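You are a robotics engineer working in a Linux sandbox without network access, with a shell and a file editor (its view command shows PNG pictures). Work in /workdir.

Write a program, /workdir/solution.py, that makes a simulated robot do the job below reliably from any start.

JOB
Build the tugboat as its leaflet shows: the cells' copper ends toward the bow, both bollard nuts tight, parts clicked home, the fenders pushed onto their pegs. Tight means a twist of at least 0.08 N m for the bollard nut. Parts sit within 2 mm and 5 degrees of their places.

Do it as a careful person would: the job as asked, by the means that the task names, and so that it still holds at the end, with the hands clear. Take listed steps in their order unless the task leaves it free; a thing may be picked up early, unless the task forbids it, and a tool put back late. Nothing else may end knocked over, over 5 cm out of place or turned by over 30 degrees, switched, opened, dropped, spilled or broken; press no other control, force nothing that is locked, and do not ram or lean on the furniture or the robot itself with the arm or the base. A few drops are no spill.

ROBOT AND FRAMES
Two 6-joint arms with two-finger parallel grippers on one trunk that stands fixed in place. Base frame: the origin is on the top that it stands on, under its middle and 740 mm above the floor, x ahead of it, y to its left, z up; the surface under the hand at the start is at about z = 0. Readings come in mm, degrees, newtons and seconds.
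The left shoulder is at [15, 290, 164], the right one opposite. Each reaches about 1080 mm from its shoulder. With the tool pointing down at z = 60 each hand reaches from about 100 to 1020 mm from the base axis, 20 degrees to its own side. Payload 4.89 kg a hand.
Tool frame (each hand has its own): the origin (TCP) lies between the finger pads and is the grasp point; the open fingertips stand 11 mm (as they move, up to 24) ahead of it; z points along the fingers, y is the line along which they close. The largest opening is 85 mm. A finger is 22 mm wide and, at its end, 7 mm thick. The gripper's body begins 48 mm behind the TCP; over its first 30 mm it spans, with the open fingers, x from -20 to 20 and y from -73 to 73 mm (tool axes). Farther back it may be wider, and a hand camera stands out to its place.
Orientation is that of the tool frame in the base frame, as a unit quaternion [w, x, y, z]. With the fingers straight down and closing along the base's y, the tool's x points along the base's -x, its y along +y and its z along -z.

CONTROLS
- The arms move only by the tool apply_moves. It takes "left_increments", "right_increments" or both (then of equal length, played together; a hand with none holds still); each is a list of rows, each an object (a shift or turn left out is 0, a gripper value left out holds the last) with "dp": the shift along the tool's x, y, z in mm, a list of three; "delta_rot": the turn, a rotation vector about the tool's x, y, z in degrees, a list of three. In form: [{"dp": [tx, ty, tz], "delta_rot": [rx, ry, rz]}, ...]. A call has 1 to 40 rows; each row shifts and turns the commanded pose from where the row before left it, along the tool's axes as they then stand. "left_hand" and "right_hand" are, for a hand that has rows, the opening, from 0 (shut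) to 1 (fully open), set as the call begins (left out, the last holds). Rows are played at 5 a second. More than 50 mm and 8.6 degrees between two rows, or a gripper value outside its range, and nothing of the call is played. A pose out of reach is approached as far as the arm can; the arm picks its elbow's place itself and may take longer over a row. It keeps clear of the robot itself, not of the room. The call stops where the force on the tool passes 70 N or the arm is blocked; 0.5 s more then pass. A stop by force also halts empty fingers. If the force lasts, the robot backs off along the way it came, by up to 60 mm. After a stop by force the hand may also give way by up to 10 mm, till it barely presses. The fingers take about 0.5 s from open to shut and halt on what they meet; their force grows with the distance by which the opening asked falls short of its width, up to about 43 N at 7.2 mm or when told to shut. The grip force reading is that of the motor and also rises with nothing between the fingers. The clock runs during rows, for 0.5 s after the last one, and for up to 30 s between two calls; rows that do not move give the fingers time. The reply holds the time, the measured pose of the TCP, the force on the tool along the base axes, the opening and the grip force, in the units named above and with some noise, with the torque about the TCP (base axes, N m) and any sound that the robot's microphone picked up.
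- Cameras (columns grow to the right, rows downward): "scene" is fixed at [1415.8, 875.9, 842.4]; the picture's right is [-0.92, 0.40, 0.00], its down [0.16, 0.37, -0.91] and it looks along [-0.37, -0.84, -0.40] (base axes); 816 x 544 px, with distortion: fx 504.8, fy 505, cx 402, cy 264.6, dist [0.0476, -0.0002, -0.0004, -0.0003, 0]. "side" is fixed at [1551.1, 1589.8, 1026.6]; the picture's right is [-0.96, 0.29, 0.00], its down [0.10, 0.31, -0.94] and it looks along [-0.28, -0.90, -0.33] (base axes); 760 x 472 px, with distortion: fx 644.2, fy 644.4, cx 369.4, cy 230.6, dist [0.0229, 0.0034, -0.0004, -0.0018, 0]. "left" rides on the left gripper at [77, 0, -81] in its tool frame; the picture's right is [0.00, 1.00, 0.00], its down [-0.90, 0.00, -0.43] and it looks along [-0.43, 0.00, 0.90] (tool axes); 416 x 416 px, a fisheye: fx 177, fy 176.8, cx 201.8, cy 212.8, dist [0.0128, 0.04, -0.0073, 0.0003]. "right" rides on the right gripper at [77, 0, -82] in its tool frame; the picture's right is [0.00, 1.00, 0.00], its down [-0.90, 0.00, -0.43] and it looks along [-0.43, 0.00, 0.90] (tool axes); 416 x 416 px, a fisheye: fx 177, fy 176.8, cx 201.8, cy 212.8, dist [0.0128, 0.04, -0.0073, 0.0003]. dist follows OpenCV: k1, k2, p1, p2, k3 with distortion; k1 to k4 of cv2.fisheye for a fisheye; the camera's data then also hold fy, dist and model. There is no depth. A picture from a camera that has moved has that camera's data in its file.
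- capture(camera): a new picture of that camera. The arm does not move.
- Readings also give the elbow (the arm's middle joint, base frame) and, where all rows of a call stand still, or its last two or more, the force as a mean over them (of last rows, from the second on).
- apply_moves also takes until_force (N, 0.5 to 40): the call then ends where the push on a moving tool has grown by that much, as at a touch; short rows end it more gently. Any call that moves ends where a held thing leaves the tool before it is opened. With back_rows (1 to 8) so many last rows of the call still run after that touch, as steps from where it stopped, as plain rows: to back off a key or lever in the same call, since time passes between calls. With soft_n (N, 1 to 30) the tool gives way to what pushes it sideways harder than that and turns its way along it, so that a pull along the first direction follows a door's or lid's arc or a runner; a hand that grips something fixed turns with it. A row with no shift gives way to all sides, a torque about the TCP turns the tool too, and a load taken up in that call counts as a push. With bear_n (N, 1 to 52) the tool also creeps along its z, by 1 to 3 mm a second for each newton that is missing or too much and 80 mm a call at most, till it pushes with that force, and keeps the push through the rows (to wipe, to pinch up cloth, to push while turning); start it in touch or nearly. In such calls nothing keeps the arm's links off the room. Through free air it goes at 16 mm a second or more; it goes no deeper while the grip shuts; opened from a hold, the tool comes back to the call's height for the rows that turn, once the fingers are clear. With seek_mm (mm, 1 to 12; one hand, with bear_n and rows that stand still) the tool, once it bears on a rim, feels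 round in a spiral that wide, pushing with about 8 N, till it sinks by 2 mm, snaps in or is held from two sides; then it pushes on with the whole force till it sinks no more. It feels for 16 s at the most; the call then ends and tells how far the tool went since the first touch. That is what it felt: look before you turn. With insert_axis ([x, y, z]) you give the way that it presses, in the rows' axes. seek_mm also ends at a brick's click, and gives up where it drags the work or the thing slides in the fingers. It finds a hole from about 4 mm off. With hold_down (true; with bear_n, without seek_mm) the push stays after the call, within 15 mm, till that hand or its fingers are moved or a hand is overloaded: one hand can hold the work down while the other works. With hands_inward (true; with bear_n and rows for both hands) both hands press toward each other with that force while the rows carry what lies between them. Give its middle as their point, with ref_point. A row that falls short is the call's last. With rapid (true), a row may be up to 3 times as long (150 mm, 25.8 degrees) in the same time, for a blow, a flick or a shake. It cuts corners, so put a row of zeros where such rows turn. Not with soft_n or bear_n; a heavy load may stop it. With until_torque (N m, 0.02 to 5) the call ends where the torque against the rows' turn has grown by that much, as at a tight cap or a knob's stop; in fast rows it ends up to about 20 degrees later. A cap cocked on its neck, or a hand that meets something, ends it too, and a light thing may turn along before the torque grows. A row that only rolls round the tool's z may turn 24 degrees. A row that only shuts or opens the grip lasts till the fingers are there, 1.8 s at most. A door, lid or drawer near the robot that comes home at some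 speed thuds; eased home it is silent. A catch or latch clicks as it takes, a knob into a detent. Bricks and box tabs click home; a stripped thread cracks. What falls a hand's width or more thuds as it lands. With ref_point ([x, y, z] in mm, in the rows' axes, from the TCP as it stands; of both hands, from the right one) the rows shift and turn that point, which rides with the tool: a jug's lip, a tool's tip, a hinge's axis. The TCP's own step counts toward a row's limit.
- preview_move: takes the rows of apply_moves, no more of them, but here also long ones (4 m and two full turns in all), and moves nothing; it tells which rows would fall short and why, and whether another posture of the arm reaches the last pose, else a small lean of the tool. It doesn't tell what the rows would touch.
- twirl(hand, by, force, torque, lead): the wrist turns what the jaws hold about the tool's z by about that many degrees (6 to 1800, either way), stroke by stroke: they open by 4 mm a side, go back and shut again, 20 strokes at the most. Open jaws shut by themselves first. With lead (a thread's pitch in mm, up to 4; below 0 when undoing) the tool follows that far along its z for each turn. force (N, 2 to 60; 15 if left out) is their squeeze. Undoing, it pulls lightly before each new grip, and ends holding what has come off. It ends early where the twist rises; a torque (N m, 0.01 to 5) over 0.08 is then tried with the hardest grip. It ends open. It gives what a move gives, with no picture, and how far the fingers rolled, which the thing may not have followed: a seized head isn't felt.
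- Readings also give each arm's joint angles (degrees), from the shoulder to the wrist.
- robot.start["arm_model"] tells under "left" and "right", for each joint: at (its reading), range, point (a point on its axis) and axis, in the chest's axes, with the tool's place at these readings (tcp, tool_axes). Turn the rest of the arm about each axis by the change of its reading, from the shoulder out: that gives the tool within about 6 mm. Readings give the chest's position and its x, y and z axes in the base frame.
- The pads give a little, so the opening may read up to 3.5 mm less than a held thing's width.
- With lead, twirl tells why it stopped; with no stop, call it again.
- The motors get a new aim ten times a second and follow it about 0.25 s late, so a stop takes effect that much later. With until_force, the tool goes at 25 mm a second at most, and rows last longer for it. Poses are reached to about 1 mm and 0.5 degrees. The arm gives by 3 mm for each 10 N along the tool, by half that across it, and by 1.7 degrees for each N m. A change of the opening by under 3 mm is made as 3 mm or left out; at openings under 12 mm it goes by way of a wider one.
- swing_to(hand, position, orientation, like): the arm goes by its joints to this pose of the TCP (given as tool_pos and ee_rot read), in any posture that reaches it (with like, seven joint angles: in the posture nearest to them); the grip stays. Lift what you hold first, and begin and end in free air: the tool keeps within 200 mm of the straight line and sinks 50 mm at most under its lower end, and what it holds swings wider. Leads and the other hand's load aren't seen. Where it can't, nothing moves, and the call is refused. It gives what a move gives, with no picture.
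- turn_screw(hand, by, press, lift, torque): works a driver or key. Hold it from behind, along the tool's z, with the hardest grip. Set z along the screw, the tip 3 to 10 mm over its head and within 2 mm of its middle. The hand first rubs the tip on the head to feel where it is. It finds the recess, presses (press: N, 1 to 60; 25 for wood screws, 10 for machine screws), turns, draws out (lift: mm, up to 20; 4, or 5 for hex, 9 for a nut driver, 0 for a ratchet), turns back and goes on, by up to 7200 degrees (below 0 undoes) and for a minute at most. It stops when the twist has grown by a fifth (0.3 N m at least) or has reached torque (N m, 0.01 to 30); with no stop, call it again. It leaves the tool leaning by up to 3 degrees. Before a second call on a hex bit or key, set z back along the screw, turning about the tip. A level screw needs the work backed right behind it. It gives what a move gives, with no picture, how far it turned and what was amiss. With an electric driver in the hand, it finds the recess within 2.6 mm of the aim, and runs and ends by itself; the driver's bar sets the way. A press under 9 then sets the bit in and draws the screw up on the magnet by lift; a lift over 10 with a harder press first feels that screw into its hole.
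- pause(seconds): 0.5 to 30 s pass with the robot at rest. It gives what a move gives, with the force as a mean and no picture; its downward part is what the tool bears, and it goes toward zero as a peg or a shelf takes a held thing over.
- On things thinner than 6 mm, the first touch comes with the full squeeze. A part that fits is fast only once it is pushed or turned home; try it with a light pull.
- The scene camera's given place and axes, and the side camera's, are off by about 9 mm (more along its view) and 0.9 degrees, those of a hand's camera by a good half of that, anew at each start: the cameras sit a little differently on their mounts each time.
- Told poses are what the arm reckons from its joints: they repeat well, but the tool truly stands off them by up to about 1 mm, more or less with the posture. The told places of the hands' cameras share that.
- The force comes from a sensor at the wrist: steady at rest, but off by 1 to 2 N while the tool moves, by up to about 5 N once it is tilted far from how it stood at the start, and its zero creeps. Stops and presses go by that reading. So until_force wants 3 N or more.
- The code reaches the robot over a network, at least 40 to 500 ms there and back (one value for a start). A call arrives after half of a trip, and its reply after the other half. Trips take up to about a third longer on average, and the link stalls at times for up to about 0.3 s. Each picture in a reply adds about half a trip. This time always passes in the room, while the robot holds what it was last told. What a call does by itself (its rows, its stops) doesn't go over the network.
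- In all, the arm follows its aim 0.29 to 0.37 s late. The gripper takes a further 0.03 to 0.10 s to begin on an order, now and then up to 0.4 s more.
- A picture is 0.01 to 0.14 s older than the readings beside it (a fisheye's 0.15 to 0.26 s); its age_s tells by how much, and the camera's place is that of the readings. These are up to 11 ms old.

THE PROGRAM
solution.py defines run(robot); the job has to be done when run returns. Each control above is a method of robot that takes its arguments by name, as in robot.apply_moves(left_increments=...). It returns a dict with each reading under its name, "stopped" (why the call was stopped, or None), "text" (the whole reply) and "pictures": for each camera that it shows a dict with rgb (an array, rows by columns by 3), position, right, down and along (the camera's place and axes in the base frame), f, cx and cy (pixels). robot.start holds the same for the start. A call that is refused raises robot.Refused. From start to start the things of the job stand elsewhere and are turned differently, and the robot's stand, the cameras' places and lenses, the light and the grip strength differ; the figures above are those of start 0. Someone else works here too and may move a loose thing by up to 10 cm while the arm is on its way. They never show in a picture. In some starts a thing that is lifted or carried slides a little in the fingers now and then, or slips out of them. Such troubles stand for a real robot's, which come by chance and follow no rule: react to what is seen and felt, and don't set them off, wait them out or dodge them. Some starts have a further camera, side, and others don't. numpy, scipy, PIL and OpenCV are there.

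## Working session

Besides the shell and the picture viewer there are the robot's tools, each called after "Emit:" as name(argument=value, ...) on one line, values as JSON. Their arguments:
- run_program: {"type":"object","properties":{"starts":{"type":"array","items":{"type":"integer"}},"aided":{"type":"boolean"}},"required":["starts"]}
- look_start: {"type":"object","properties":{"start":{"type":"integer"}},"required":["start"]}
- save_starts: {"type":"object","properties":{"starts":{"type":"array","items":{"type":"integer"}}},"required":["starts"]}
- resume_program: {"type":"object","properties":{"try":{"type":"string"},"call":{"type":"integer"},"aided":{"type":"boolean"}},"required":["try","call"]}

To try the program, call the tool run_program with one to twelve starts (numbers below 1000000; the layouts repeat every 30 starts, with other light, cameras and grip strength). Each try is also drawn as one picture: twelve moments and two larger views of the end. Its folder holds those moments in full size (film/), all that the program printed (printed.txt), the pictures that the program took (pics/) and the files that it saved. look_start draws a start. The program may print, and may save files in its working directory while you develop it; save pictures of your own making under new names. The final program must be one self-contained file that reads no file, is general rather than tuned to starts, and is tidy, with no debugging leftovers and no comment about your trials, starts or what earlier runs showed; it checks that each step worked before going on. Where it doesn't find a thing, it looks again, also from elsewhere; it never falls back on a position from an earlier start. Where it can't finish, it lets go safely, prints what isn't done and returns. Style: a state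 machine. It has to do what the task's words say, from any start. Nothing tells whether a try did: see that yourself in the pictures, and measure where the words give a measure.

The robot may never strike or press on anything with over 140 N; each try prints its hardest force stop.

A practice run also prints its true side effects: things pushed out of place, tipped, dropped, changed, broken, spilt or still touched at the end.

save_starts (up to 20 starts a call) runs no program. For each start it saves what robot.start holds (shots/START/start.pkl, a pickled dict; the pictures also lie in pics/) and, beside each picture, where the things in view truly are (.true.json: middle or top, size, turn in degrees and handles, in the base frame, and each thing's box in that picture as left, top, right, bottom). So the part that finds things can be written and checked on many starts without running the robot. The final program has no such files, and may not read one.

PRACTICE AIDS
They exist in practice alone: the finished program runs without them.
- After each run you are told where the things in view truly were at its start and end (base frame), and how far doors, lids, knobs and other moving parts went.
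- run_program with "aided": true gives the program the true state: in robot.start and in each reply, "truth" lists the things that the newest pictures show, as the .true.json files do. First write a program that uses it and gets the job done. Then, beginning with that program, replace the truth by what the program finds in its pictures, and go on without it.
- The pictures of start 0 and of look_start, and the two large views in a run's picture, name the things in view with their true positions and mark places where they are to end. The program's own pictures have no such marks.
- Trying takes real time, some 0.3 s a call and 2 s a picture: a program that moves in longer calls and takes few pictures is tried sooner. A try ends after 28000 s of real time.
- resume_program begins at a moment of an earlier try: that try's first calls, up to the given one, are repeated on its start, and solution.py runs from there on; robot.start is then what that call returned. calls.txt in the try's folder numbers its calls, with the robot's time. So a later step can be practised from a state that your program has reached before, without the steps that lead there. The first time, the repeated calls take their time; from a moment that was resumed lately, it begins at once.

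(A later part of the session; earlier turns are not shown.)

```bash
cd /workdir && cat src/50_arm.py src/60_shop.py
```

```text
# ---------------------------------------------------------------------------------------------
# The arms
# ---------------------------------------------------------------------------------------------

UPPER_ARM, FOREARM, WRIST_LINK, WRIST_BACK, SIDESTEP = 425.0, 392.0, 100.0, 242.0, 134.0
GIVE = 0.27
DOWN = turn(EY, 180)
HAND_BALLS = np.array([(0, 0, -190, 42), (0, 0, -150, 42), (0, 0, -110, 45), (75, 0, -102, 28),
                       (-40, 0, -100, 27), (0, 40, -75, 36), (0, -40, -75, 36), (0, 0, -10, 40)], float)


class Trouble(Exception):
    """A step did not go as it should."""


class Slipped(Trouble):
    """A hand has lost what it held."""


class Strayed(Trouble):
    """The boat is not where it was."""


def stance(point, yaw, tilt=0.0, seen_at=(0, 0, 0)):
    """A pose of the tool that has a point at a place of its own frame. Tilt lowers the camera."""
    return shift(*point) @ turn(EZ, yaw) @ turn(EY, -tilt) @ DOWN @ shift(*-np.array(seen_at, float))


def slant(tool):
    return angle(tool[:3, 2], -EZ)


def way_in(tool):
    """The steepest way down that keeps to the plane of the pads."""
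    return unit(tool[2, 1] * tool[:3, 1] - EZ)


def gap(shape, pose, others, limit):
    """How far a placed shape is from other (shape, pose) pairs, if that is under the limit."""
    least, corners = limit, carry(pose, shape.corners)
    low, high = corners.min(0) - limit, corners.max(0) + limit
    for other, place in others:
        theirs = carry(place, other.corners)
        if (theirs.min(0) < high).all() and (theirs.max(0) > low).all():
            points = carry(inverse(pose) @ place, other.cloud)
            near = ((points > shape.corners.min(0) - limit) & (points < shape.corners.max(0) + limit)).all(1)
            least = min(least, shape.distance(points[near]).min(initial=limit))
            near = ((corners > theirs.min(0) - limit) & (corners < theirs.max(0) + limit)).all(1)
            least = min(least, other.distance(carry(inverse(place), corners[near])).min(initial=limit))
    return least


class Hand:
    """One arm with its gripper and camera, and its latest readings."""

    def __init__(self, name, side, start):
        self.name, self.side, self.camera = name, side, Camera()
        self.base = np.add(start["arm_model"][name]["point"][0], start["chest position"])
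        self.load = self.grasp = self.seen = None
        self.read(start)

    def read(self, reply):
        w, *xyz = reply[f"{self.name}_ee_rot"]
        self.pose = shift(*reply[f"{self.name}_tool_pos"])
        self.pose[:3, :3] = Rotation.from_quat([*xyz, w]).as_matrix()
        self.opening = reply[f"{self.name}_grip_width"]
        self.force = np.array(reply[f"{self.name}_contact_force"])

    def posture(self, tool, spare=8.0):
        """The wrist's roll and balls that cover the arm at a pose, or None where it has no reach to spare."""
        wrist = tool[:3, 3] - WRIST_BACK * tool[:3, 2] - self.base
        if np.hypot(*wrist[:2]) < 2 * SIDESTEP:
            return None
        swing = np.arctan2(wrist[1], wrist[0]) + self.side * np.arcsin(SIDESTEP / np.hypot(*wrist[:2]))
        ahead, left = np.array([np.cos(swing), np.sin(swing), 0]), np.array([-np.sin(swing), np.cos(swing), 0])
        link = np.cross(tool[:3, 2], left)
        knuckle = wrist - WRIST_LINK * unit(link)
        reach = np.hypot(knuckle @ ahead, knuckle[2])
        if np.linalg.norm(link) < 0.45 or not 200 < reach < UPPER_ARM + FOREARM - spare:
            return None
        lift = np.arctan2(knuckle[2], knuckle @ ahead) + np.arccos(
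            (reach ** 2 + UPPER_ARM ** 2 - FOREARM ** 2) / (2 * reach * UPPER_ARM))
        elbow, inward = UPPER_ARM * (np.cos(lift) * ahead + np.sin(lift) * EZ), -self.side * SIDESTEP * left
        limbs = ((0.7 * inward, 1.18 * inward, 66, 3), (1.03 * inward, 1.03 * inward + elbow, 63, 18),
                 (1.1 * inward + elbow, elbow, 58, 3), (elbow, knuckle - inward, 40, 10),
                 (knuckle - 1.1 * inward, knuckle + 0.1 * inward, 48, 5),
                 (1.1 * knuckle - 0.1 * wrist, 1.1 * wrist - 0.1 * knuckle, 47, 4))
        balls = [np.linspace([*(self.base + a), r], [*(self.base + b), r], n) for a, b, r, n in limbs]
        balls.append(np.column_stack([carry(tool, HAND_BALLS[:, :3]), HAND_BALLS[:, 3]]))
        return heading([-tool[:3, 0] @ link, -tool[:3, 1] @ link]), np.concatenate(balls)

    def line(self, start, goal, step, turning=8.0):
        """Poses on the straight way between two, rolled the way that the wrist's range allows."""
        swing = unit(np.cross(start[:3, 2], goal[:3, 2])) * angle(start[:3, 2], goal[:3, 2])
        twist = spin(inverse(turn(swing, 1) @ start) @ goal)[2]

        def at(share):
            pose = turn(swing, share) @ start @ turn(EZ, twist * share)
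            pose[:3, 3] = start[:3, 3] + share * (goal - start)[:3, 3]
            return pose

        rolls = [posture[0] for posture in map(self.posture, map(at, np.linspace(0, 1, 5))) if posture]
        if rolls:
            twist += np.unwrap(rolls, period=360)[-1] - rolls[-1]
        count = max(np.linalg.norm((goal - start)[:3, 3]) / step, np.hypot(np.linalg.norm(swing), twist) / turning)
        return [at(share) for share in np.linspace(0, 1, int(count) + 2)[1:]]


class Body:
    """The robot's moves, and the room that they need."""

    def __init__(self, robot):
        self.robot = robot
        self.left, self.right = Hand("left", 1, robot.start), Hand("right", -1, robot.start)
        self.hands = self.left, self.right
        self.clicked = False

    def other(self, hand):
        return self.right if hand is self.left else self.left

    def note(self, reply):
        for hand in self.hands:
            hand.read(reply)
        self.clicked |= any(sound in str(reply.get("heard")) for sound in ("snap", "click"))
        for hand in self.hands:
            if hand.load and ("left the tool" in (reply["stopped"] or "") or hand.opening < 0.7 * hand.grasp.width):
                raise Slipped(f"the {hand.load.kind.name} slipped out of the fingers")
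        return reply["stopped"]

    def play(self, hand, path, opening=None, **options):
        """Lead a hand through poses. Returns why it was stopped, or None."""
        steps = [inverse(a) @ b for a, b in zip([hand.pose] + path, path)]
        rows = [{"dp": np.round(s[:3, 3], 4).tolist(), "delta_rot": np.round(spin(s), 4).tolist()} for s in steps]
        if opening is not None:
            options[f"{hand.name}_hand"] = float(np.clip(opening / WIDEST, 0, 1))
        for first in range(0, len(rows), 40):
            options[f"{hand.name}_increments"] = rows[first:first + 40]
            stopped = self.note(self.robot.apply_moves(**options))
            if stopped:
                return stopped
        return None

    def still(self, hand, rows=1, opening=None, **options):
        return self.play(hand, [hand.pose] * rows, opening, **options)

    def go(self, hand, path, opening=None):
        stopped = self.play(hand, path + path[-1:], opening)
        if stopped or np.linalg.norm((hand.pose - path[-1])[:3, 3]) > 20:
            raise Trouble(stopped or f"the {hand.name} hand fell short")

    def settle(self, hand, goal, within=0.3):
        """Get to a nearby pose as exactly as the arm can."""
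        for _ in range(4):
            if np.linalg.norm((hand.pose - goal)[:3, 3]) < within and abs(spin(inverse(goal) @ hand.pose)).max() < 0.4:
                break
            self.go(hand, hand.line(hand.pose, goal, 15))

    def lift(self, hand, by):
        """Draw a hand straight up, also from where it bears on something."""
        goal = raised(hand.pose, by)
        for _ in range(2):
            if goal[2, 3] - hand.pose[2, 3] > 3:
                self.play(hand, hand.line(hand.pose, goal, 8) + [goal])

    def feel(self, hand, goal, force=4.0):
        """Go slowly toward a pose. Returns whether something was met on the way."""
        return bool(self.play(hand, hand.line(hand.pose, goal, 4, 2), until_force=force))

    def bear(self, hand, way, force, rows=7, **options):
        """Push a way with a force."""
        axis = np.round(way @ hand.pose[:3, :3], 4).tolist()
        return self.still(hand, rows, bear_n=force, insert_axis=axis, **options)

    def ease(self, hand, way, zero):
        """Take a push off again, so that the arm doesn't spring when the fingers open."""
        for _ in range(3):
            push = (zero - hand.force) @ way
            if push > 4:
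                self.go(hand, hand.line(hand.pose, shift(*-GIVE * push * way) @ hand.pose, 4))

    def snap(self, hand):
        picture = self.robot.capture(camera=hand.name)["pictures"][hand.name]
        return View(picture, hand.camera, hand.pose, hand.opening)

# ---------------------------------------------------------------------------------------------
# What is known to be on the bench, and getting about over it
# ---------------------------------------------------------------------------------------------

CRUISE = 62.0
LENS = (77, 0, -81)


def from_board(points):
    """How far points of the leaflet's frame are from its board."""
    local = carry(turn(EY, 30), points - (-77.5, 0, 135))
    return np.linalg.norm(np.maximum(np.abs(local) - (3, 210, 150), 0), axis=1)


class Shop(Body):
    """The robot among the things that it has seen."""

    def __init__(self, robot):
        super().__init__(robot)
        self.boat = None
        self.fixtures = {}
        self.loose = []

    def others(self, *without):
        things = [self.boat, *self.fixtures.values(), *self.loose]
        return [thing.placed for thing in things if thing and thing not in without]

    def arm_gap(self, hand, tool, caution=1.0, slid=0.0):
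        """How far the arm keeps from the leaflet, were that slid so far. Minus infinity where it can't get."""
        posture = hand.posture(tool, 10 + 35 * caution)
        if posture is None or abs(posture[0]) > 175 - 10 * caution:
            return -np.inf
        if LEAFLET not in self.fixtures:
            return np.inf
        centres, radii = posture[1][:, :3], posture[1][:, 3]
        arm = slice(-len(HAND_BALLS))
        by_boat = np.linalg.norm((centres - self.boat.pose[:3, 3])[:, :2], axis=1) < 120
        if (centres[:, 2] - radii < np.where(by_boat, self.boat.kind.shape.corners[:, 2].max() + 25, 60))[arm].any():
            return -np.inf
        return (from_board(carry(inverse(self.fixtures[LEAFLET].pose), centres) - slid * EY) - radii).min()

    def apart(self, hand, tool, theirs):
        """How far the arms keep from each other with their tools at these poses."""
        postures = hand.posture(tool), self.other(hand).posture(theirs)
        if None in postures:
            return np.inf
        (_, a), (_, b) = postures
        return (cdist(a[:, :3], b[:, :3]) - a[:, 3:] - b[:, 3]).min()

    def free_way(self, hand, start, goal, opening):
        """The corners of a way up, across and down to a pose, no higher than it has to be, or None."""
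        shapes = [(gripper(round(opening)), np.eye(4))] + ([hand.load.placed] if hand.load else [])
        floor, others = CRUISE * (np.linalg.norm((goal - start)[:2, 3]) > 70), self.others()
        allowed = min(5.0, *(self.arm_gap(hand, tool, 0) - 3 for tool in (start, goal)))

        def clear(tool):
            return (self.arm_gap(hand, tool, 0.1) > allowed and self.apart(hand, tool, self.other(hand).pose) > 8
                    and all(carry(tool @ place, shape.corners)[:, 2].min() > floor
                            and gap(shape, tool @ place, others, 14) > 12 for shape, place in shapes))

        for level in min(start[2, 3], goal[2, 3]) + np.arange(0, 450, 15):
            up, over = (raised(pose, max(level - pose[2, 3], 0)) for pose in (start, goal))
            if clear(up) and clear(over) and all(map(clear, hand.line(up, over, 30))):
                return [up, over, goal]
        return None

    def travel(self, hand, goal, opening=None):
        """Go to a pose by a free way, if need be by way of the hand's own side of the bench."""
        wide = hand.opening if opening is None else opening
        ways = [self.free_way(hand, hand.pose, goal, wide)]
        if None in ways:
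            via = stance((470, hand.side * 220, 300), 0)
            ways = [self.free_way(hand, hand.pose, via, wide), self.free_way(hand, via, goal, wide)]
        if None in ways:
            raise Trouble(f"no free way for the {hand.name} hand")
        step = 30 if hand.load else 45
        for up, over, end in ways:
            if up[2, 3] > hand.pose[2, 3] + 1:
                self.go(hand, hand.line(hand.pose, up, step))
            down = [over] + hand.line(over, end, step) if over[2, 3] > end[2, 3] + 1 else []
            self.go(hand, hand.line(hand.pose, over, step) + down, opening)

    def park(self, hand, slid=0.0):
        """Take a hand out of the way, as far to its own side as the leaflet allows, also when slid so far."""
        homes = [stance((x, hand.side * y, z), 0) for x, y, z in (
            (480, 500, 300), (500, 440, 380), (520, 390, 460), (540, 350, 520), (520, 310, 540))]
        home = max(homes, key=lambda home: min(self.arm_gap(hand, home), self.arm_gap(hand, home, slid=slid), 25))
        if np.linalg.norm((hand.pose - home)[:3, 3]) > 10:
            self.travel(hand, home)

    def vantage(self, hand, point, tool, others):
        """A pose to look at a point from: the one given, or that leant or raised to where there is room."""
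        leans = [turn(EZ, 0)] + [turn(axis, by) for by in (10, 20, 30)
                                 for axis in (-EY, hand.side * EX, unit(hand.side * EX - EY))]
        for height, lean in itertools.product((0, 30, 70), leans):
            leant = shift(*point + height * EZ) @ lean @ shift(*-point) @ tool
            eye = carry(leant, LENS)
            if self.arm_gap(hand, leant) > 8 and gap(gripper(WIDEST), leant, self.others(), 14) > 12 and (
                    sight(eye, unit(point - eye)[None], others)[0][0] > np.linalg.norm(point - eye) - 8):
                return leant
        return None

    def look(self, hand, aims, past=()):
        """Pictures from such poses as there is room for, with a free sight past some things.

        An aim holds the arguments of stance.
        """
        self.park(self.other(hand))
        views = []
        for aim in aims:
            tool = self.vantage(hand, np.array(aim[0], float), stance(*aim), past)
            if tool is not None:
                self.travel(hand, tool, WIDEST)
                views.append(self.snap(hand))
        return views
```

```bash
cd /workdir && cat src/70_plan.py; cat dev/hook.py; cat dev/e7.py; cat mk.sh; cat tmp/ed.py
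```

```text
# ---------------------------------------------------------------------------------------------
# Choosing how to hold a part
# ---------------------------------------------------------------------------------------------

STEEPEST = 56.0
DETOUR, TURN_OVER = 14.0, 40.0
OPEN_TO_LEAVE = 6


@dataclass(eq=False)
class Grasp:
    """The tool's pose in a part's frame, the fingers' width on it and before, and its riskiness."""
    tool: np.ndarray
    width: int
    opening: int
    cost: float = 0.0


@functools.lru_cache(maxsize=None)
def grasps(kind):
    found = []
    for (point, axis, width), sign in itertools.product(kind.grips, (1, -1)):
        frame, across = shift(*point), np.roll(axis, 1)
        frame[:3, :3] = np.column_stack([np.cross(sign * axis, across), sign * axis, across])
        by_ends = kind.round and axis is EZ
        for degrees in np.arange(0, 15 if by_ends else 360, 7.5):
            turned = frame @ turn(EY, degrees)
            for depth, aside, spare in itertools.product((3, 4.5, 7, 11), (0, 4, -4, 7, -7), (12, 6)):
                cost = 10 / depth + 0.04 * aside ** 2 + 0.5 * (12 - spare) + 3 * by_ends
                found.append(Grasp(turned @ shift(aside, 0, depth - tip_lead(width)), width, width + spare, cost))
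    return found


def leaning(poses, options, most=STEEPEST):
    """The cost of the tool's lean, for each pose of a part and each grasp."""
    upward = np.array(poses)[:, 2, :3] @ np.array([grasp.tool[:3, 2] for grasp in options]).T
    degrees = np.degrees(np.arccos(np.clip(-upward, -1, 1)))
    return np.where(degrees <= most, 0.05 * degrees + 0.0015 * degrees ** 2, np.inf)


def lowest(poses, options):
    """How high the lowest fingertip corner stands, for each pose of a part and each grasp."""
    tips = np.array([[(x, y * (grasp.width / 2 + 4), tip_lead(grasp.width), 1) for x in (-11, 11) for y in (-1, 1)]
                     for grasp in options])
    return np.einsum("pi,gij,gkj->pgk", np.array(poses)[:, 2], [grasp.tool for grasp in options], tips, optimize=True).min(2)


def lack(room):
    """The cost of having so little room."""
    return np.where(room > -0.5, 1.5 * np.maximum(3 - room, 0) ** 2, np.inf)


def fall(rests, options):
    """From how high a part has to be let go for the fingers to keep off the mat, and the cost."""
    height = np.maximum(3 - lowest(rests, options), 0)
    return height, np.where(height < 7.5, height, np.inf) + leaning(rests, options)


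def detours(seat):
    """Each way to lay a part down, with the cost of the turns that it then still needs."""
    ups = [guise[2, :3] for guise in guises(seat.kind, seat.pose)]
    rests = [resting(seat.kind, down, 0) for down in seat.kind.downs]
    return [(DETOUR + TURN_OVER * round(min(angle(rest[2, :3], up) for up in ups) / 90), guises(seat.kind, rest))
            for rest in rests]


def squeeze(tool, width, opening, way, others):
    """The cost of the room that the hand lacks at a pose and on its way there."""
    room = min(3.0, carry(tool, gripper(width).corners)[:, 2].min())
    for wide, back in ((width, 0), (opening, 0), (opening, 12), (opening, 35)):
        if room > -0.5:
            room = min(room, gap(gripper(wide), shift(*-back * way) @ tool, others, 3))
    return float(lack(room))


class Planner(Shop):
    """Weighs hands, grasps and places against each other."""

    def __init__(self, robot):
        super().__init__(robot)
        self.shunned, self.known_backings = [], {}

    def strain(self, hand, tool):
        """The cost of a pose to an arm. Poses like one that led to trouble cost more."""
        room = self.arm_gap(hand, tool)
        if room < 4:
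            return np.inf
        failures = sum(who is hand and np.linalg.norm((tool - old)[:3, 3]) < 30
                       and np.linalg.norm(spin(inverse(old) @ tool)) < 25 for who, old in self.shunned)
        across = -hand.side * tool[1, 3]
        return max(0.0, 15 - room) + 0.004 * max(0.0, across) + 0.05 * max(0.0, across - 200) + 8 * failures

    def easiest(self, hand, grasp, poses, limit, hindrance, most=STEEPEST):
        """Of some poses of a part, the one at which a hand holds it most easily, with the cost."""
        leans, best = leaning(poses, [grasp], most)[:, 0], (np.inf, None)
        tools = [pose @ grasp.tool for pose in poses]
        costs = [lean + self.strain(hand, tool) if lean < limit else np.inf for lean, tool in zip(leans, tools)]
        for index in np.argsort(costs, kind="stable"):
            if costs[index] >= min(limit, best[0]) - 0.05:
                break
            cost = costs[index] + hindrance(poses[index], tools[index])
            if cost < min(limit, best[0]):
                best = cost, poses[index]
        return best

    def picking(self, hand, grasp, part, limit):
        others = self.others(part)

        def hindrance(pose, tool):
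            if gap(gripper(grasp.opening), tool, [part.placed], 2) < 1.5:
                return np.inf
            return squeeze(tool, grasp.width, grasp.opening, way_in(tool), others) + 12 * abs(tool[2, 1])

        return self.easiest(hand, grasp, guises(part.kind, part.pose), limit, hindrance)

    def seating(self, hand, grasp, seat, others, limit):
        way = self.boat.pose[:3, :3] @ seat.way

        def hindrance(pose, tool):
            cost = squeeze(tool, grasp.width, grasp.width + OPEN_TO_LEAVE, way, others)
            return cost + self.backing(hand, tool, seat)[0] if seat.kind is FENDER and cost < limit else cost

        return self.easiest(hand, grasp, guises(seat.kind, self.boat.pose @ seat.pose), limit, hindrance, seat.lean)

    def backings(self, helper, seat):
        """The poses in which a hand's shut fingers back the peg opposite a fender's, with their costs."""
        key = helper, seat, self.boat.pose.tobytes(), self.fixtures[LEAFLET].pose.tobytes()
        if key not in self.known_backings:
            peg = self.boat.pose @ shift(*seat.pose[:3, 3] * (1, 0, 1) + (PEG_END + 1) * seat.way - EZ)
            tips = gripper(0).corners[gripper(0).corners[:, 2] > tip_lead(0) - 11]
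            found = self.known_backings[key] = []
            for tilt, lean, roll in itertools.product((5, 15, 25), (-20, 0, 20, 40), (0, 90, 180, 270)):
                tool = turn(EY, helper.side * lean) @ stance((0, 0, 0), heading(-seat.way), tilt) @ turn(EZ, roll)
                out = carry(tool, tips) @ seat.way
                pose = peg @ tool @ shift(*-tips[out < out.min() + 0.3].mean(0))
                cost = self.strain(helper, pose) + 0.02 * (tilt + abs(lean))
                if cost < np.inf and gap(gripper(0), pose, self.others(*self.loose), 1) > 0:
                    found.append((cost + float(lack(gap(gripper(0), raised(pose, 25), self.others(), 3))), pose))
            found.sort(key=lambda backing: backing[0])
        return self.known_backings[key]

    def backing(self, hand, tool, seat):
        """The best pose for the other hand to back the boat in while a fender is pushed on, with its cost."""
        best = np.inf, None
        for cost, pose in self.backings(self.other(hand), seat):
            if cost < best[0]:
                room = min(self.apart(hand, tool, pose), self.apart(hand, raised(tool, 30), pose))
                cost += 0.5 * max(0.0, 25 - room)
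                best = (cost, pose) if room > 8 and cost < best[0] else best
        return best

    def free_spots(self, hand, near, others):
        """The roomiest places on the mat that a hand gets to easily."""
        ticks = [np.arange(-half - 6, half + 9, 6) for half in MAT_HALF]
        points = carry(self.fixtures[WORKMAT].pose, list(itertools.product(*ticks, [0.0])))
        free = np.abs(ground(points, others)[0] - MAT_TOP) < 0.7
        room = 6 * cv2.distanceTransform(free.reshape(len(ticks[0]), -1).astype(np.uint8), cv2.DIST_L2, 5).ravel()
        merit, spots = np.minimum(room, 60) - 0.04 * np.linalg.norm(points - near, axis=1), []
        merit[room < 20] = -np.inf
        while len(spots) < 4 and merit.max() > -np.inf:
            spot = points[merit.argmax()]
            merit[np.linalg.norm(points - spot, axis=1) < 45] = -np.inf
            if self.strain(hand, stance(spot + 30 * EZ, 0)) < 1:
                spots.append(spot)
        return spots

    def laying(self, hand, grasp, seat, spots, others, limit):
        """The best place and way to lay a part down, so as to take it anew."""
        def hindrance(pose, tool):
            if gap(seat.kind.shape, raised(pose, 6), others, 5) < 4.5 or abs(tool[2, 1]) > 0.2:
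                return np.inf
            return squeeze(tool, grasp.width, grasp.width + OPEN_TO_LEAVE, -EZ, others)

        best = np.inf, None
        for cost, rests in sorted(detours(seat), key=lambda detour: detour[0]):
            heights, costs = (column[:, 0] for column in fall(rests, [grasp]))
            rest = raised(rests[costs.argmin()], heights[costs.argmin()])
            for rank, spot in enumerate(spots):
                extra = cost + heights[costs.argmin()] + 0.3 * rank
                if cost + costs.min() + 0.3 * rank < min(limit, best[0]):
                    poses = [shift(*spot) @ turn(EZ, yaw) @ rest for yaw in range(0, 360, 30)]
                    own, pose = self.easiest(hand, grasp, poses, min(limit, best[0]) - extra, hindrance)
                    best = best if pose is None else (extra + own, pose)
        return best

    def choose_grasp(self, part, seat):
        """The hand, the grasp and the part's matching pose that get it to its seat most easily."""
        options, others = grasps(part.kind), self.others(part)
        poses, floor = guises(part.kind, part.pose), carry(part.pose, part.kind.shape.corners)[:, 2].min()
        floor = min(floor, ground(part.middle + np.insert(circle((0, 0), 12, 8), 2, 0, axis=1), others)[0].min())
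        picks = (leaning(poses, options) + lack(lowest(poses, options) - floor)).min(0) + [g.cost for g in options]
        direct = leaning(guises(seat.kind, seat.pose), options, seat.lean).min(0)
        later = np.min([cost + fall(rests, options)[1].min(0) for cost, rests in detours(seat)], axis=0)
        spots = {hand: self.free_spots(hand, part.middle, others) for hand in self.hands}
        hands = sorted(self.hands, key=lambda hand: -hand.side * part.middle[1])
        bounds, best, plan = np.concatenate([picks + direct, picks + later]), 150.0, None
        for index in np.argsort(bounds):
            if bounds[index] > best - 0.3:
                break
            grasp, onward = options[index % len(options)], bounds[index] - picks[index % len(options)]
            for hand in hands:
                cost, pose = self.picking(hand, grasp, part, best - grasp.cost - onward)
                left = best - grasp.cost - cost
                if pose is not None:
                    cost += grasp.cost + (self.seating(hand, grasp, seat, others, left) if index < len(options) else
                                          self.laying(hand, grasp, seat, spots[hand], others, left))[0]
                if cost < best:
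                    best, plan = cost, (hand, grasp, pose)
        if plan is None:
            raise Trouble(f"no way to take the {part.kind.name}")
        return plan

import pickle, time, inspect, os, sys
np.set_printoptions(suppress=True, precision=1, linewidth=200)
_n = [0]; _calls = [0]; _B = [None]; _state = ['']; _truth = {}
KN = {k.name: k for k in [k for g in ALIKE for k in g] + [WORKMAT, BENCHTOP, LEAFLET]}
_tr = open('trace.txt', 'w', buffering=1)
_tally = Counter()
def log(*a): print(*a, file=_tr)
Builder.done = property(lambda self: SEATS.index(self.todo[0]) if self.todo else len(SEATS))
def _dump(self):
    return dict(boat=self.boat and self.boat.pose, fix={k.name: t.pose for k, t in self.fixtures.items()}, loose=[(t.kind.name, t.pose) for t in self.loose], done=self.done, order=[s.name for s in SEATS], fitted=self.fitted,
                cams={h.name: (h.camera.mount, h.camera.cast) for h in self.hands}, surveys=self.surveys, home=self.leaflet_home)
def _s(self, hand):
    r = self.robot.capture(camera=hand.name); p = r["pictures"][hand.name]; _calls[0] += 1
    q = dict(p); q['tool'] = (hand.pose[:3, 3], hand.pose[:3, :3]); q['width'] = hand.opening; q['truth'] = r.get('truth')
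    if q['truth']: _truth['now'] = q['truth']
    q['state'] = dict(_dump(self), mount=hand.camera.mount, cast=hand.camera.cast, load=hand.load and (hand.load.kind.name, hand.load.pose))
    pickle.dump(q, open(f'v{_n[0]:03d}_{hand.name[0]}_{_state[0]}.pkl', 'wb')); _n[0] += 1
    v = View(p, hand.camera, hand.pose, hand.opening); v.truth = q['truth']; return v
Body.snap = _s
_note = Body.note
def _nt(self, r):
    _calls[0] += 1
    x = [k + ' ' + str(v) for k, v in r.items() if 'leant' in k]
    if x: log('   LEANT', x, r['clock'], r['left_tool_pos'], r['right_tool_pos']); _tally['LEANT'] += 1
    self.clock = r['clock']
    try: return _note(self, r)
    finally:
        fs = [f for f in inspect.stack(0)[1:5] if f.function in ('feel', 'bear', 'twirl', 'ease')]
        extra = {k: v for k, v in r.items() if not k.startswith(('left', 'right', 'chest', 'text', 'clock', 'stopped', 'pictures', 'truth', 'hardest', 'stops so'))}
        if fs or r['stopped'] or extra:
            f = fs[-1] if fs else None; h = f.frame.f_locals['hand'] if f else self.hand or self.left
            what = (f.function + str(f.frame.f_locals.get('force', '')) + ('seek' if 'seek_mm' in f.frame.f_locals.get('options', {}) else '')) if f else 'go'
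            e = ''
            if _state[0] in ('insert', 'start_nut', 'tighten') and h is self.hand and h.grasp: e = f'err {(h.pose - self.seated_tool())[:3, 3] @ self.boat.pose[:3, :3]}'
            else: e = f'at {h.pose[:3, 3]}'
            log(f"    {what} {h.name[0]} {e} F{h.force} w{h.opening}", (r['stopped'] or '')[:150].replace('the force on the tool changed by as much as was asked; the commanded pose now lies on the row', 'TOUCH|').split('|')[0].replace('stopped in row', 'row'), extra or '')
Body.note = _nt
_still = Body.still
def _st(self, hand, rows=1, opening=None, **o):
    try: return _still(self, hand, rows, opening, **o)
    finally:
        if opening is not None and _state[0] == 'pick': log(f'    grip {opening} -> w{hand.opening} at {hand.pose[:3, 3]} F{hand.force}')
Body.still = _st
def _true(kind, at):
    c = [t for t in _truth.get('now', []) if t['name'].endswith(kind.name)]
    return min(c, key=lambda t: np.linalg.norm(t['centre'] - at)) if c else None
def _wrap(name, f):
    def g(self):
        _state[0] = name; t0 = time.process_time(); v0 = _n[0]; done = self.done
        if name == 'choose': pickle.dump(dict(_dump(self), model=self.model), open(f'c{_calls[0]:04d}_{self.done}.st', 'wb'))
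        try: nxt = f(self)
        except Exception as e:
            log(f'  {name} TROUBLE {e!r} t{getattr(self, "clock", 0):.0f} v{v0}'); _tally[f'{done}{name}'] += 1; raise
        info = ''
        if name == 'tick_off': return nxt
        if name == 'choose':
            if self.done < len(SEATS): log(f'== {self.done} {self.seat.name} call {_calls[0]} t{getattr(self, "clock", 0):.0f}')
            return nxt
        if name in ('examine', 'hunt') and self.part:
            t = _true(self.part.kind, self.part.middle)
            info = f'{self.part.kind.name} {self.part.middle} up {self.part.pose[2, :3].round(2).tolist()}' + (f" dtrue {t['centre'] - self.part.middle} tilt {t['tilt']}" if t else '')
        if name in ('pick', 'align') and self.hand.load:
            h = self.hand; m = h.load.middle; t = _true(h.load.kind, carry(h.pose, m))
            info = f'{h.name[0]} tilt {slant(h.pose):.0f} yaw {heading(-h.pose[:2, 0]):.0f} load {m} ry {spin(h.load.pose).round(0)}'
            if name == 'align': info = info.split(' ry')[0] + ' slip %.2f/%.2f %s %s' % self.report + f' boat {self.boat.pose[:2, 3]} {heading(self.boat.pose[:2, 0]):.1f}' + (f" dtrue {(t['centre'] - carry(h.pose, m)) @ h.pose[:3, :3]}" if t else '')
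        if name in ('make_room', 'put_leaflet_back', 'calibrate'): L = self.fixtures[LEAFLET].pose; info = f'leaflet {L[:2, 3]} {spin(L)[2]:.1f}'
        if name == 'check':
            s = SEATS[done]; t = _true(s.kind, (self.boat.pose @ s.pose)[:3, 3]); o, a, r = self.report
            info = f'off {o[0]} {r[0]:.2f} free {o[1]} ang {a:.0f} {r[1]:.2f} boat {self.boat.pose[:2, 3]} {heading(self.boat.pose[:2, 0]):.1f}' + (f" true {carry(inverse(self.boat.pose), t['centre']) - carry(s.pose, s.kind.shape.middle)}" if t else '')
        if name != 'route': log(f'  {name}>{nxt and nxt.__name__} v{v0} cpu{time.process_time() - t0:.0f} {info}')
        return nxt
    g.__name__ = name
    return g
for _k, _f in list(vars(Builder).items()):
    if inspect.isfunction(_f) and list(inspect.signature(_f).parameters) == ['self'] and _k not in ('shortfall', 'note_fixtures', 'slide_needed'): setattr(Builder, _k, _wrap(_k, _f))
_init = Builder.__init__
def _i(self, robot):
    st = None
    if os.path.exists('/workdir/dev/resume.txt') and robot.start['clock'] > 5:
        f = open('/workdir/dev/resume.txt').read().strip(); st = pickle.load(open(f, 'rb')); robot.start['arm_model'] = st['model']
        _calls[0] = int(os.path.basename(f)[1:5])
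    _init(self, robot); self.model = robot.start['arm_model']
    if st:
        self.todo, self.surveys = SEATS[st['done']:], st['surveys']; self.boat = Thing(boat_with(SEATS[:self.done]), st['boat'])
        self.fixtures = {KN[k]: Thing(KN[k], x) for k, x in st['fix'].items()}; self.loose = [Thing(KN[k], x) for k, x in st['loose']]
        for h in self.hands: h.camera.mount, h.camera.cast = st['cams'][h.name]
        self.leaflet_home = st.get('home')
        self.wake = self.resume = self.choose
Builder.__init__ = _i
_run = run
def run(robot):
    _run(robot); import resource; print('troubles', dict(_tally), 'MB', resource.getrusage(resource.RUSAGE_SELF).ru_maxrss // 1024)

_S = int(os.getcwd().split('start')[-1])
_PLAN = eval(open('/workdir/dev/plan.txt').read())
_order = _PLAN.get(_S, _PLAN.get('*'))
if _order:
    _all = list(SEATS); SEATS[:] = [_all[i] for i in _order] + [s for i, s in enumerate(_all) if i not in _order]
    _ch = Builder.choose
    def choose(self): return None if self.done == len(_order) else _ch(self)
    Builder.choose = choose
MOST_SETBACKS = _PLAN.get('most', MOST_SETBACKS)
#!/bin/bash
cd /workdir; cat src/*.py "$@" > solution.py; python -m pyflakes solution.py 2>/dev/null; python -c "import ast;ast.parse(open('solution.py').read())"
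def ed(f,*pairs):
    f='/workdir/'+f;s=open(f).read()
    for a,b in zip(pairs[::2],pairs[1::2]):
        assert s.count(a)==1,(f,s.count(a),a)
        s=s.replace(a,b)
    open(f,'w').write(s)
def between(f,a,b,new):
    f='/workdir/'+f;s=open(f).read();assert s.count(a)==1,(a,s.count(a));i=s.index(a);j=s.index(b,i+1) if b else len(s)
    open(f,'w').write(s[:i]+new+s[j:])
```

```bash
cd /workdir && cat src/40_find.py
```

```text
# ---------------------------------------------------------------------------------------------
# Finding things
# ---------------------------------------------------------------------------------------------

GRID = 3.0
SURE = 0.3


@dataclass(eq=False)
class Thing:
    kind: Kind
    pose: np.ndarray

    @property
    def placed(self):
        return self.kind.shape, self.pose

    @property
    def middle(self):
        return carry(self.pose, self.kind.shape.middle)

    def overlaps(self, other):
        return any(a.kind.shape.distance(carry(inverse(a.pose), b.middle[None]))[0] < 2
                   for a, b in ((self, other), (other, self)))


def ground(points, others):
    """The level and the paint of whatever is uppermost at each point's place on the bench."""
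    eye = np.append(points[:, :2].mean(0), 2e4)
    rays = unit(points * (1, 1, 0) - eye)
    depths, paints = sight(eye, rays, others)
    return np.maximum(eye[2] + depths * rays[:, 2], 0), paints


def mismatch(kind, a, b):
    """The angle between two poses of a part, leaving out the turns that don't change it."""
    twins = [a] + [a @ twin for twin in kind.twins]
    if kind.round:
        return min(angle(twin[:3, 2], b[:3, 2]) for twin in twins)
    return min(np.linalg.norm(spin(inverse(twin) @ b)) for twin in twins)


def guises(kind, pose):
    """All the poses that are the same to a part. Those of a round one begin with its y level."""
    twins = [pose] + [pose @ twin for twin in kind.twins]
    if not kind.round:
        return twins
    return [twin @ turn(EZ, heading(-twin[2, :2]) + roll) for twin in twins for roll in range(0, 360, 15)]


def resting(kind, down, yaw):
    """The pose of a part that lies on a level surface with its middle over the origin."""
    axis = np.cross(down, -EZ)
    tip = turn(unit(axis) if axis.any() else EX, angle(np.array(down, float), -EZ))
    pose = turn(EZ, yaw) @ tip @ shift(*-kind.shape.middle)
    return shift(z=-carry(pose, kind.shape.corners)[:, 2].min()) @ pose


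@functools.lru_cache(maxsize=None)
def restings(kind):
    poses = []
    for down, yaw in itertools.product(kind.downs, range(0, 360, 30)):
        pose = resting(kind, down, yaw)
        if all(mismatch(kind, pose, other) > 12 for other in poses):
            poses.append(pose)
    return poses


def unrest(kind, others):
    """A cost for steps from a pose that leave a part afloat, sunk in or leaning for no reason."""
    def cost(pose, steps):
        points = carry(pose, kind.shape.cloud[::1 + len(kind.shape.cloud) // 250])
        levels, _ = ground(points, others)
        turns = np.radians(steps[:, 3:])
        rise = steps[:, 2:3] + turns @ np.cross(points - carry(pose, kind.shape.middle), EZ).T
        gap = (points[:, 2] - levels + rise).min(1) / 3
        downs = unit(np.cross(turns, EZ) - EZ) @ pose[:3, :3]
        if kind.round:
            downs = np.column_stack([np.hypot(downs[:, 0], downs[:, 1]), 0 * gap, downs[:, 2]])
        known = unit(np.array(kind.downs, float))
        known = np.vstack([known, *(carry(twin, known) for twin in kind.twins)])
        lean = np.linalg.norm(downs[:, None] - known, axis=2).min(1) / (0.6 if np.ptp(levels) > 3 else 0.12)
        return 0.15 * gap ** 2 / (1 + gap ** 2) + 0.12 * lean ** 2 / (1 + lean ** 2)
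    return cost


def nearest(views, point, count):
    """The views that show a point, the closest first."""
    showing = [view for view in views if view.shows(point[None])[0]]
    return sorted(showing, key=lambda view: np.linalg.norm(view.eye - point))[:count]


class Patch:
    """A stretch of the bench, and the pixels at which some views show it."""

    def __init__(self, views, middle, half, others, ceiling=22.0):
        ticks = [np.arange(m - h, m + h + 1, GRID) for m, h in zip(middle, half)]
        self.size = tuple(map(len, ticks))
        self.points = np.array(list(itertools.product(*ticks, [0.0])))
        self.points[:, 2], paints = ground(self.points, others)
        self.open = (self.points[:, 2] < ceiling) & (paints != WOOD)
        self.views, self.samples = views, []
        over = self.points + 9 * EZ
        for view in views:
            seen = np.flatnonzero(view.sees(over, others) & self.open)
            weight = (200 / np.linalg.norm(over[seen] - view.eye, axis=1)) ** 4
            self.samples.append((seen, weight, view.cells(view.pixels(over[seen]))))

    def spots(self, kind, count, others):
        """The likeliest places for a kind of part."""
        areas = np.bincount(kind.shape.skin[:, 7].astype(int), kind.shape.skin[:, 6])[:ANY]
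        paints = np.flatnonzero(areas > 0.1 * areas.sum())[:, None]
        total, weights = np.full(len(self.points), -0.05), np.full(len(self.points), 0.05)
        for view, (seen, weight, cells) in zip(self.views, self.samples):
            total[seen] += weight * np.maximum(view.odds(paints, cells, others).max(0), -1)
            weights[seen] += weight
        merit = (total / weights).reshape(self.size)
        merit = cv2.GaussianBlur(merit, (0, 0), 0.33 * kind.shape.radius / GRID).ravel()
        spots = []
        while len(spots) < count and merit.max() > -0.8:
            spots.append(self.points[merit.argmax()])
            merit[np.linalg.norm((self.points - spots[-1])[:, :2], axis=1) < max(kind.shape.radius, 18)] = -9
        return spots


def rate(kind, pose, views, others):
    """What the pictures say for a part that lies so, and that as a share of the most they could."""
    total, most = scores(kind.shape, pose, views, others=others)
    total = total[0] - most * unrest(kind, others)(pose, np.zeros((1, 6)))[0]
    return total, total / (most + 20)


def polish(kind, pose, views, others, rough=1.0):
    spread = rough * np.array([2.5, 2.5, 2.5, 8, 8, 8]) * np.repeat([1, min(1, 25 / kind.shape.radius)], 3)
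    return climb(kind.shape, pose, views, spread, others, cost=unrest(kind, others))


def guesses(kind, spot, views, others, kept):
    """Unlike poses in which a part may lie at a spot, each drawn onto the pictures."""
    reach = 6 + 0.3 * min(kind.shape.radius, 50)
    ticks = np.linspace(-reach, reach, 9)
    steps = np.array(list(itertools.product(ticks, ticks, (0,), (0,), (0,), (-10, 0, 10))))
    around = spot + np.insert(circle((0, 0), 0.6 * kind.shape.radius, 8), 2, 0, axis=1)
    levels = np.unique(np.round(np.quantile(ground(around, others)[0], (0.15, 0.85)) / 4.5) * 4.5)
    trials = []
    for rest, level in itertools.product(restings(kind), levels):
        pose = shift(*spot[:2], level) @ rest
        total, _ = scores(kind.shape, pose, views[:3], steps, others)
        trials.append((total.max(), nudge(pose, steps[total.argmax()], carry(pose, kind.shape.middle))))
    picked = []
    for _, pose in sorted(trials, key=lambda trial: -trial[0]):
        if len(picked) < kept and all(mismatch(kind, pose, other) > 25 for other in picked):
            picked.append(pose)
    return [polish(kind, pose, views, others) for pose in picked]


def identify(kind, spot, views, others):
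    """The pose in which a part best explains the pictures of a spot, with its rating."""
    pose = max(guesses(kind, spot, views, others, 4), key=lambda pose: rate(kind, pose, views, others)[0])
    pose = polish(kind, pose, views, others, 0.6)
    return *rate(kind, pose, views, others), pose


def recognise(kinds, spot, views, others):
    """Which of some kinds best explains the pictures of a spot: its share, and the thing."""
    finds = [(identify(kind, spot, views, others), kind) for kind in kinds]
    (_, share, pose), kind = max(finds, key=lambda find: find[0][0])
    return share, Thing(kind, pose)


def scrutinise(thing, views, others):
    """How a thing lies, from close views: its edges have to fit and its faces to be evenly coloured."""
    kind = thing.kind
    poses = [polish(kind, pose, views, others, 0.6) for pose in guesses(kind, thing.middle * (1, 1, 0), views, others, 14)]
    poses.append(thing.pose)
    totals = np.array([rate(kind, pose, views, others)[0] for pose in poses])
    blotches = np.array([blotchiness(kind.shape, pose, views, thing.middle, 1.4 * kind.shape.radius, others)
                         for pose in poses])
    return poses[np.argmax(totals / totals.max() - 5 * blotches / len(views))]


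def search(wanted, patch, others):
    """The likeliest things on a patch, up to the wanted number of each kind."""
    finds, tried = [], []

    def best(least):
        things = []
        for share, thing in sorted(finds, key=lambda find: -find[0]):
            room = sum(other.kind is thing.kind for other in things) < wanted[thing.kind]
            if share > least and room and not any(thing.overlaps(other) for other in things):
                things.append(thing)
        return things

    total = sum(wanted.values())
    ranked = itertools.zip_longest(*(patch.spots(kind, total + 4, others) for kind in wanted))
    for spot in (spot for rank in ranked for spot in rank if spot is not None):
        views = nearest(patch.views, spot, 4)
        if len(best(1.8 * SURE)) < total and len(views) > 1 and all(np.linalg.norm(spot - s) > 12 for s in tried):
            tried.append(spot)
            finds.append(recognise(wanted, spot, views, others))
    return best(0.6 * SURE)


def take_stock(wanted, patch, mat, others):
    """Search the rack, then group by group, so that each find explains its part of the pictures."""
    racked = []
    for slot in RACK:
        views = nearest(patch.views, (mat @ slot)[:3, 3], 4)
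        pose = climb(FENDER.shape, mat @ slot, views, (1, 1, 1, 3, 3, 3), others)
        racked.append((rate(FENDER, pose, views, others)[1], pose))
    racked = sorted(racked, key=lambda find: -find[0])[:wanted[FENDER]]
    things = [Thing(FENDER, pose) for share, pose in racked if share > SURE]
    wanted = wanted - Counter({FENDER: len(things)})
    for group in ALIKE:
        known = others + [thing.placed for thing in things]
        things += search({kind: wanted[kind] for kind in group if wanted[kind]}, patch, known)
    return things


def level_out(thing, views, others):
    """The exact pose of a thing. One that lies nearly flat on level ground lies quite flat."""
    kind, pose = thing.kind, fit(thing.kind.shape, thing.pose, views, (1, 1, 1, 3, 3, 3), others)
    points = carry(pose, kind.shape.corners)
    levels, _ = ground(points, others)
    for guise, down in itertools.product(guises(kind, pose), unit(np.array(kind.downs, float))):
        below = guise[:3, :3] @ down
        if angle(below, -EZ) < 4.5 and np.ptp(levels) < 1 and abs(points[:, 2].min() - levels[0]) < 2.5:
            pose = nudge(guise, np.r_[0, 0, 0, np.degrees(np.cross(below, -EZ))], thing.middle)
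            pose = raised(pose, levels[0] - carry(pose, kind.shape.corners)[:, 2].min())
            return fit(kind.shape, pose, views, (1, 1, 0.1, 0.1, 0.1, 3), others)
    return pose


def balance(views, mat):
    """Learn a camera's colour cast from the green of the mat."""
    points = carry(mat, [(x, y, 0) for x in range(-140, 141, 10) for y in range(-300, 301, 10)])
    colours = np.concatenate([sample(view.smooth, view.pixels(points[view.shows(points)])) for view in views])
    tints = colours / (colours.mean(1, keepdims=True) + 1)
    tint = np.median(tints, axis=0)
    tint = np.median(tints[np.linalg.norm(tints - tint, axis=1) < 0.1], axis=0)
    views[0].camera.cast = tint / tint.mean() / MAT_TINT
    for view in views:
        vars(view).pop("colours", None)


def find_boat(shape, patch, others):
    """The pose of the boat, which stands level on the mat somewhere on a patch, or None."""
    steps = np.array(list(itertools.product(range(-40, 41, 10), range(-40, 41, 10), (0,), (0,), (0,), (-10, 0, 10))))
    trials, views = [], patch.views
    for spot, yaw in itertools.product(patch.spots(HULL, 3, others), range(0, 360, 30)):
        pose = shift(*spot[:2], MAT_TOP) @ turn(EZ, yaw)
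        total, _ = scores(shape, pose, views, steps, others)
        trials.append((total.max(), nudge(pose, steps[total.argmax()], carry(pose, shape.middle))))
    finds = []
    for _, pose in sorted(trials, key=lambda trial: -trial[0])[:4]:
        for reach in (15, 6):
            pose = climb(shape, pose, views, reach * np.array([1, 1, 0, 0, 0, 0.4]), others)
        total, most = scores(shape, pose, views, others=others)
        finds.append((total[0], total[0] > 0.42 * most, pose))
    _, sure, pose = max(finds, key=lambda find: find[0], default=(0, False, None))
    return pose if sure else None


def find_fixtures(hull, views):
    """The poses of the bench's front edge, the mat and the leaflet, sought round the hull."""
    others = [(HULL.shape, hull)]
    x, y = hull[:2, 3]
    for kind, pose, spread in ((WORKMAT, shift(x + 62, y, MAT_TOP), (20, 20, 0, 0, 0, 2)),
                               (BENCHTOP, shift(x + 260, y), (40, 0, 0, 0, 0, 2)),
                               (LEAFLET, shift(x - 135, y / 2), (20, 50, 0, 0, 0, 4))):
        for rough in (1, 1, 0.4):
            pose = climb(kind.shape, pose, views, rough * np.array(spread), others)
        others.append((kind.shape, pose))
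    return others
```

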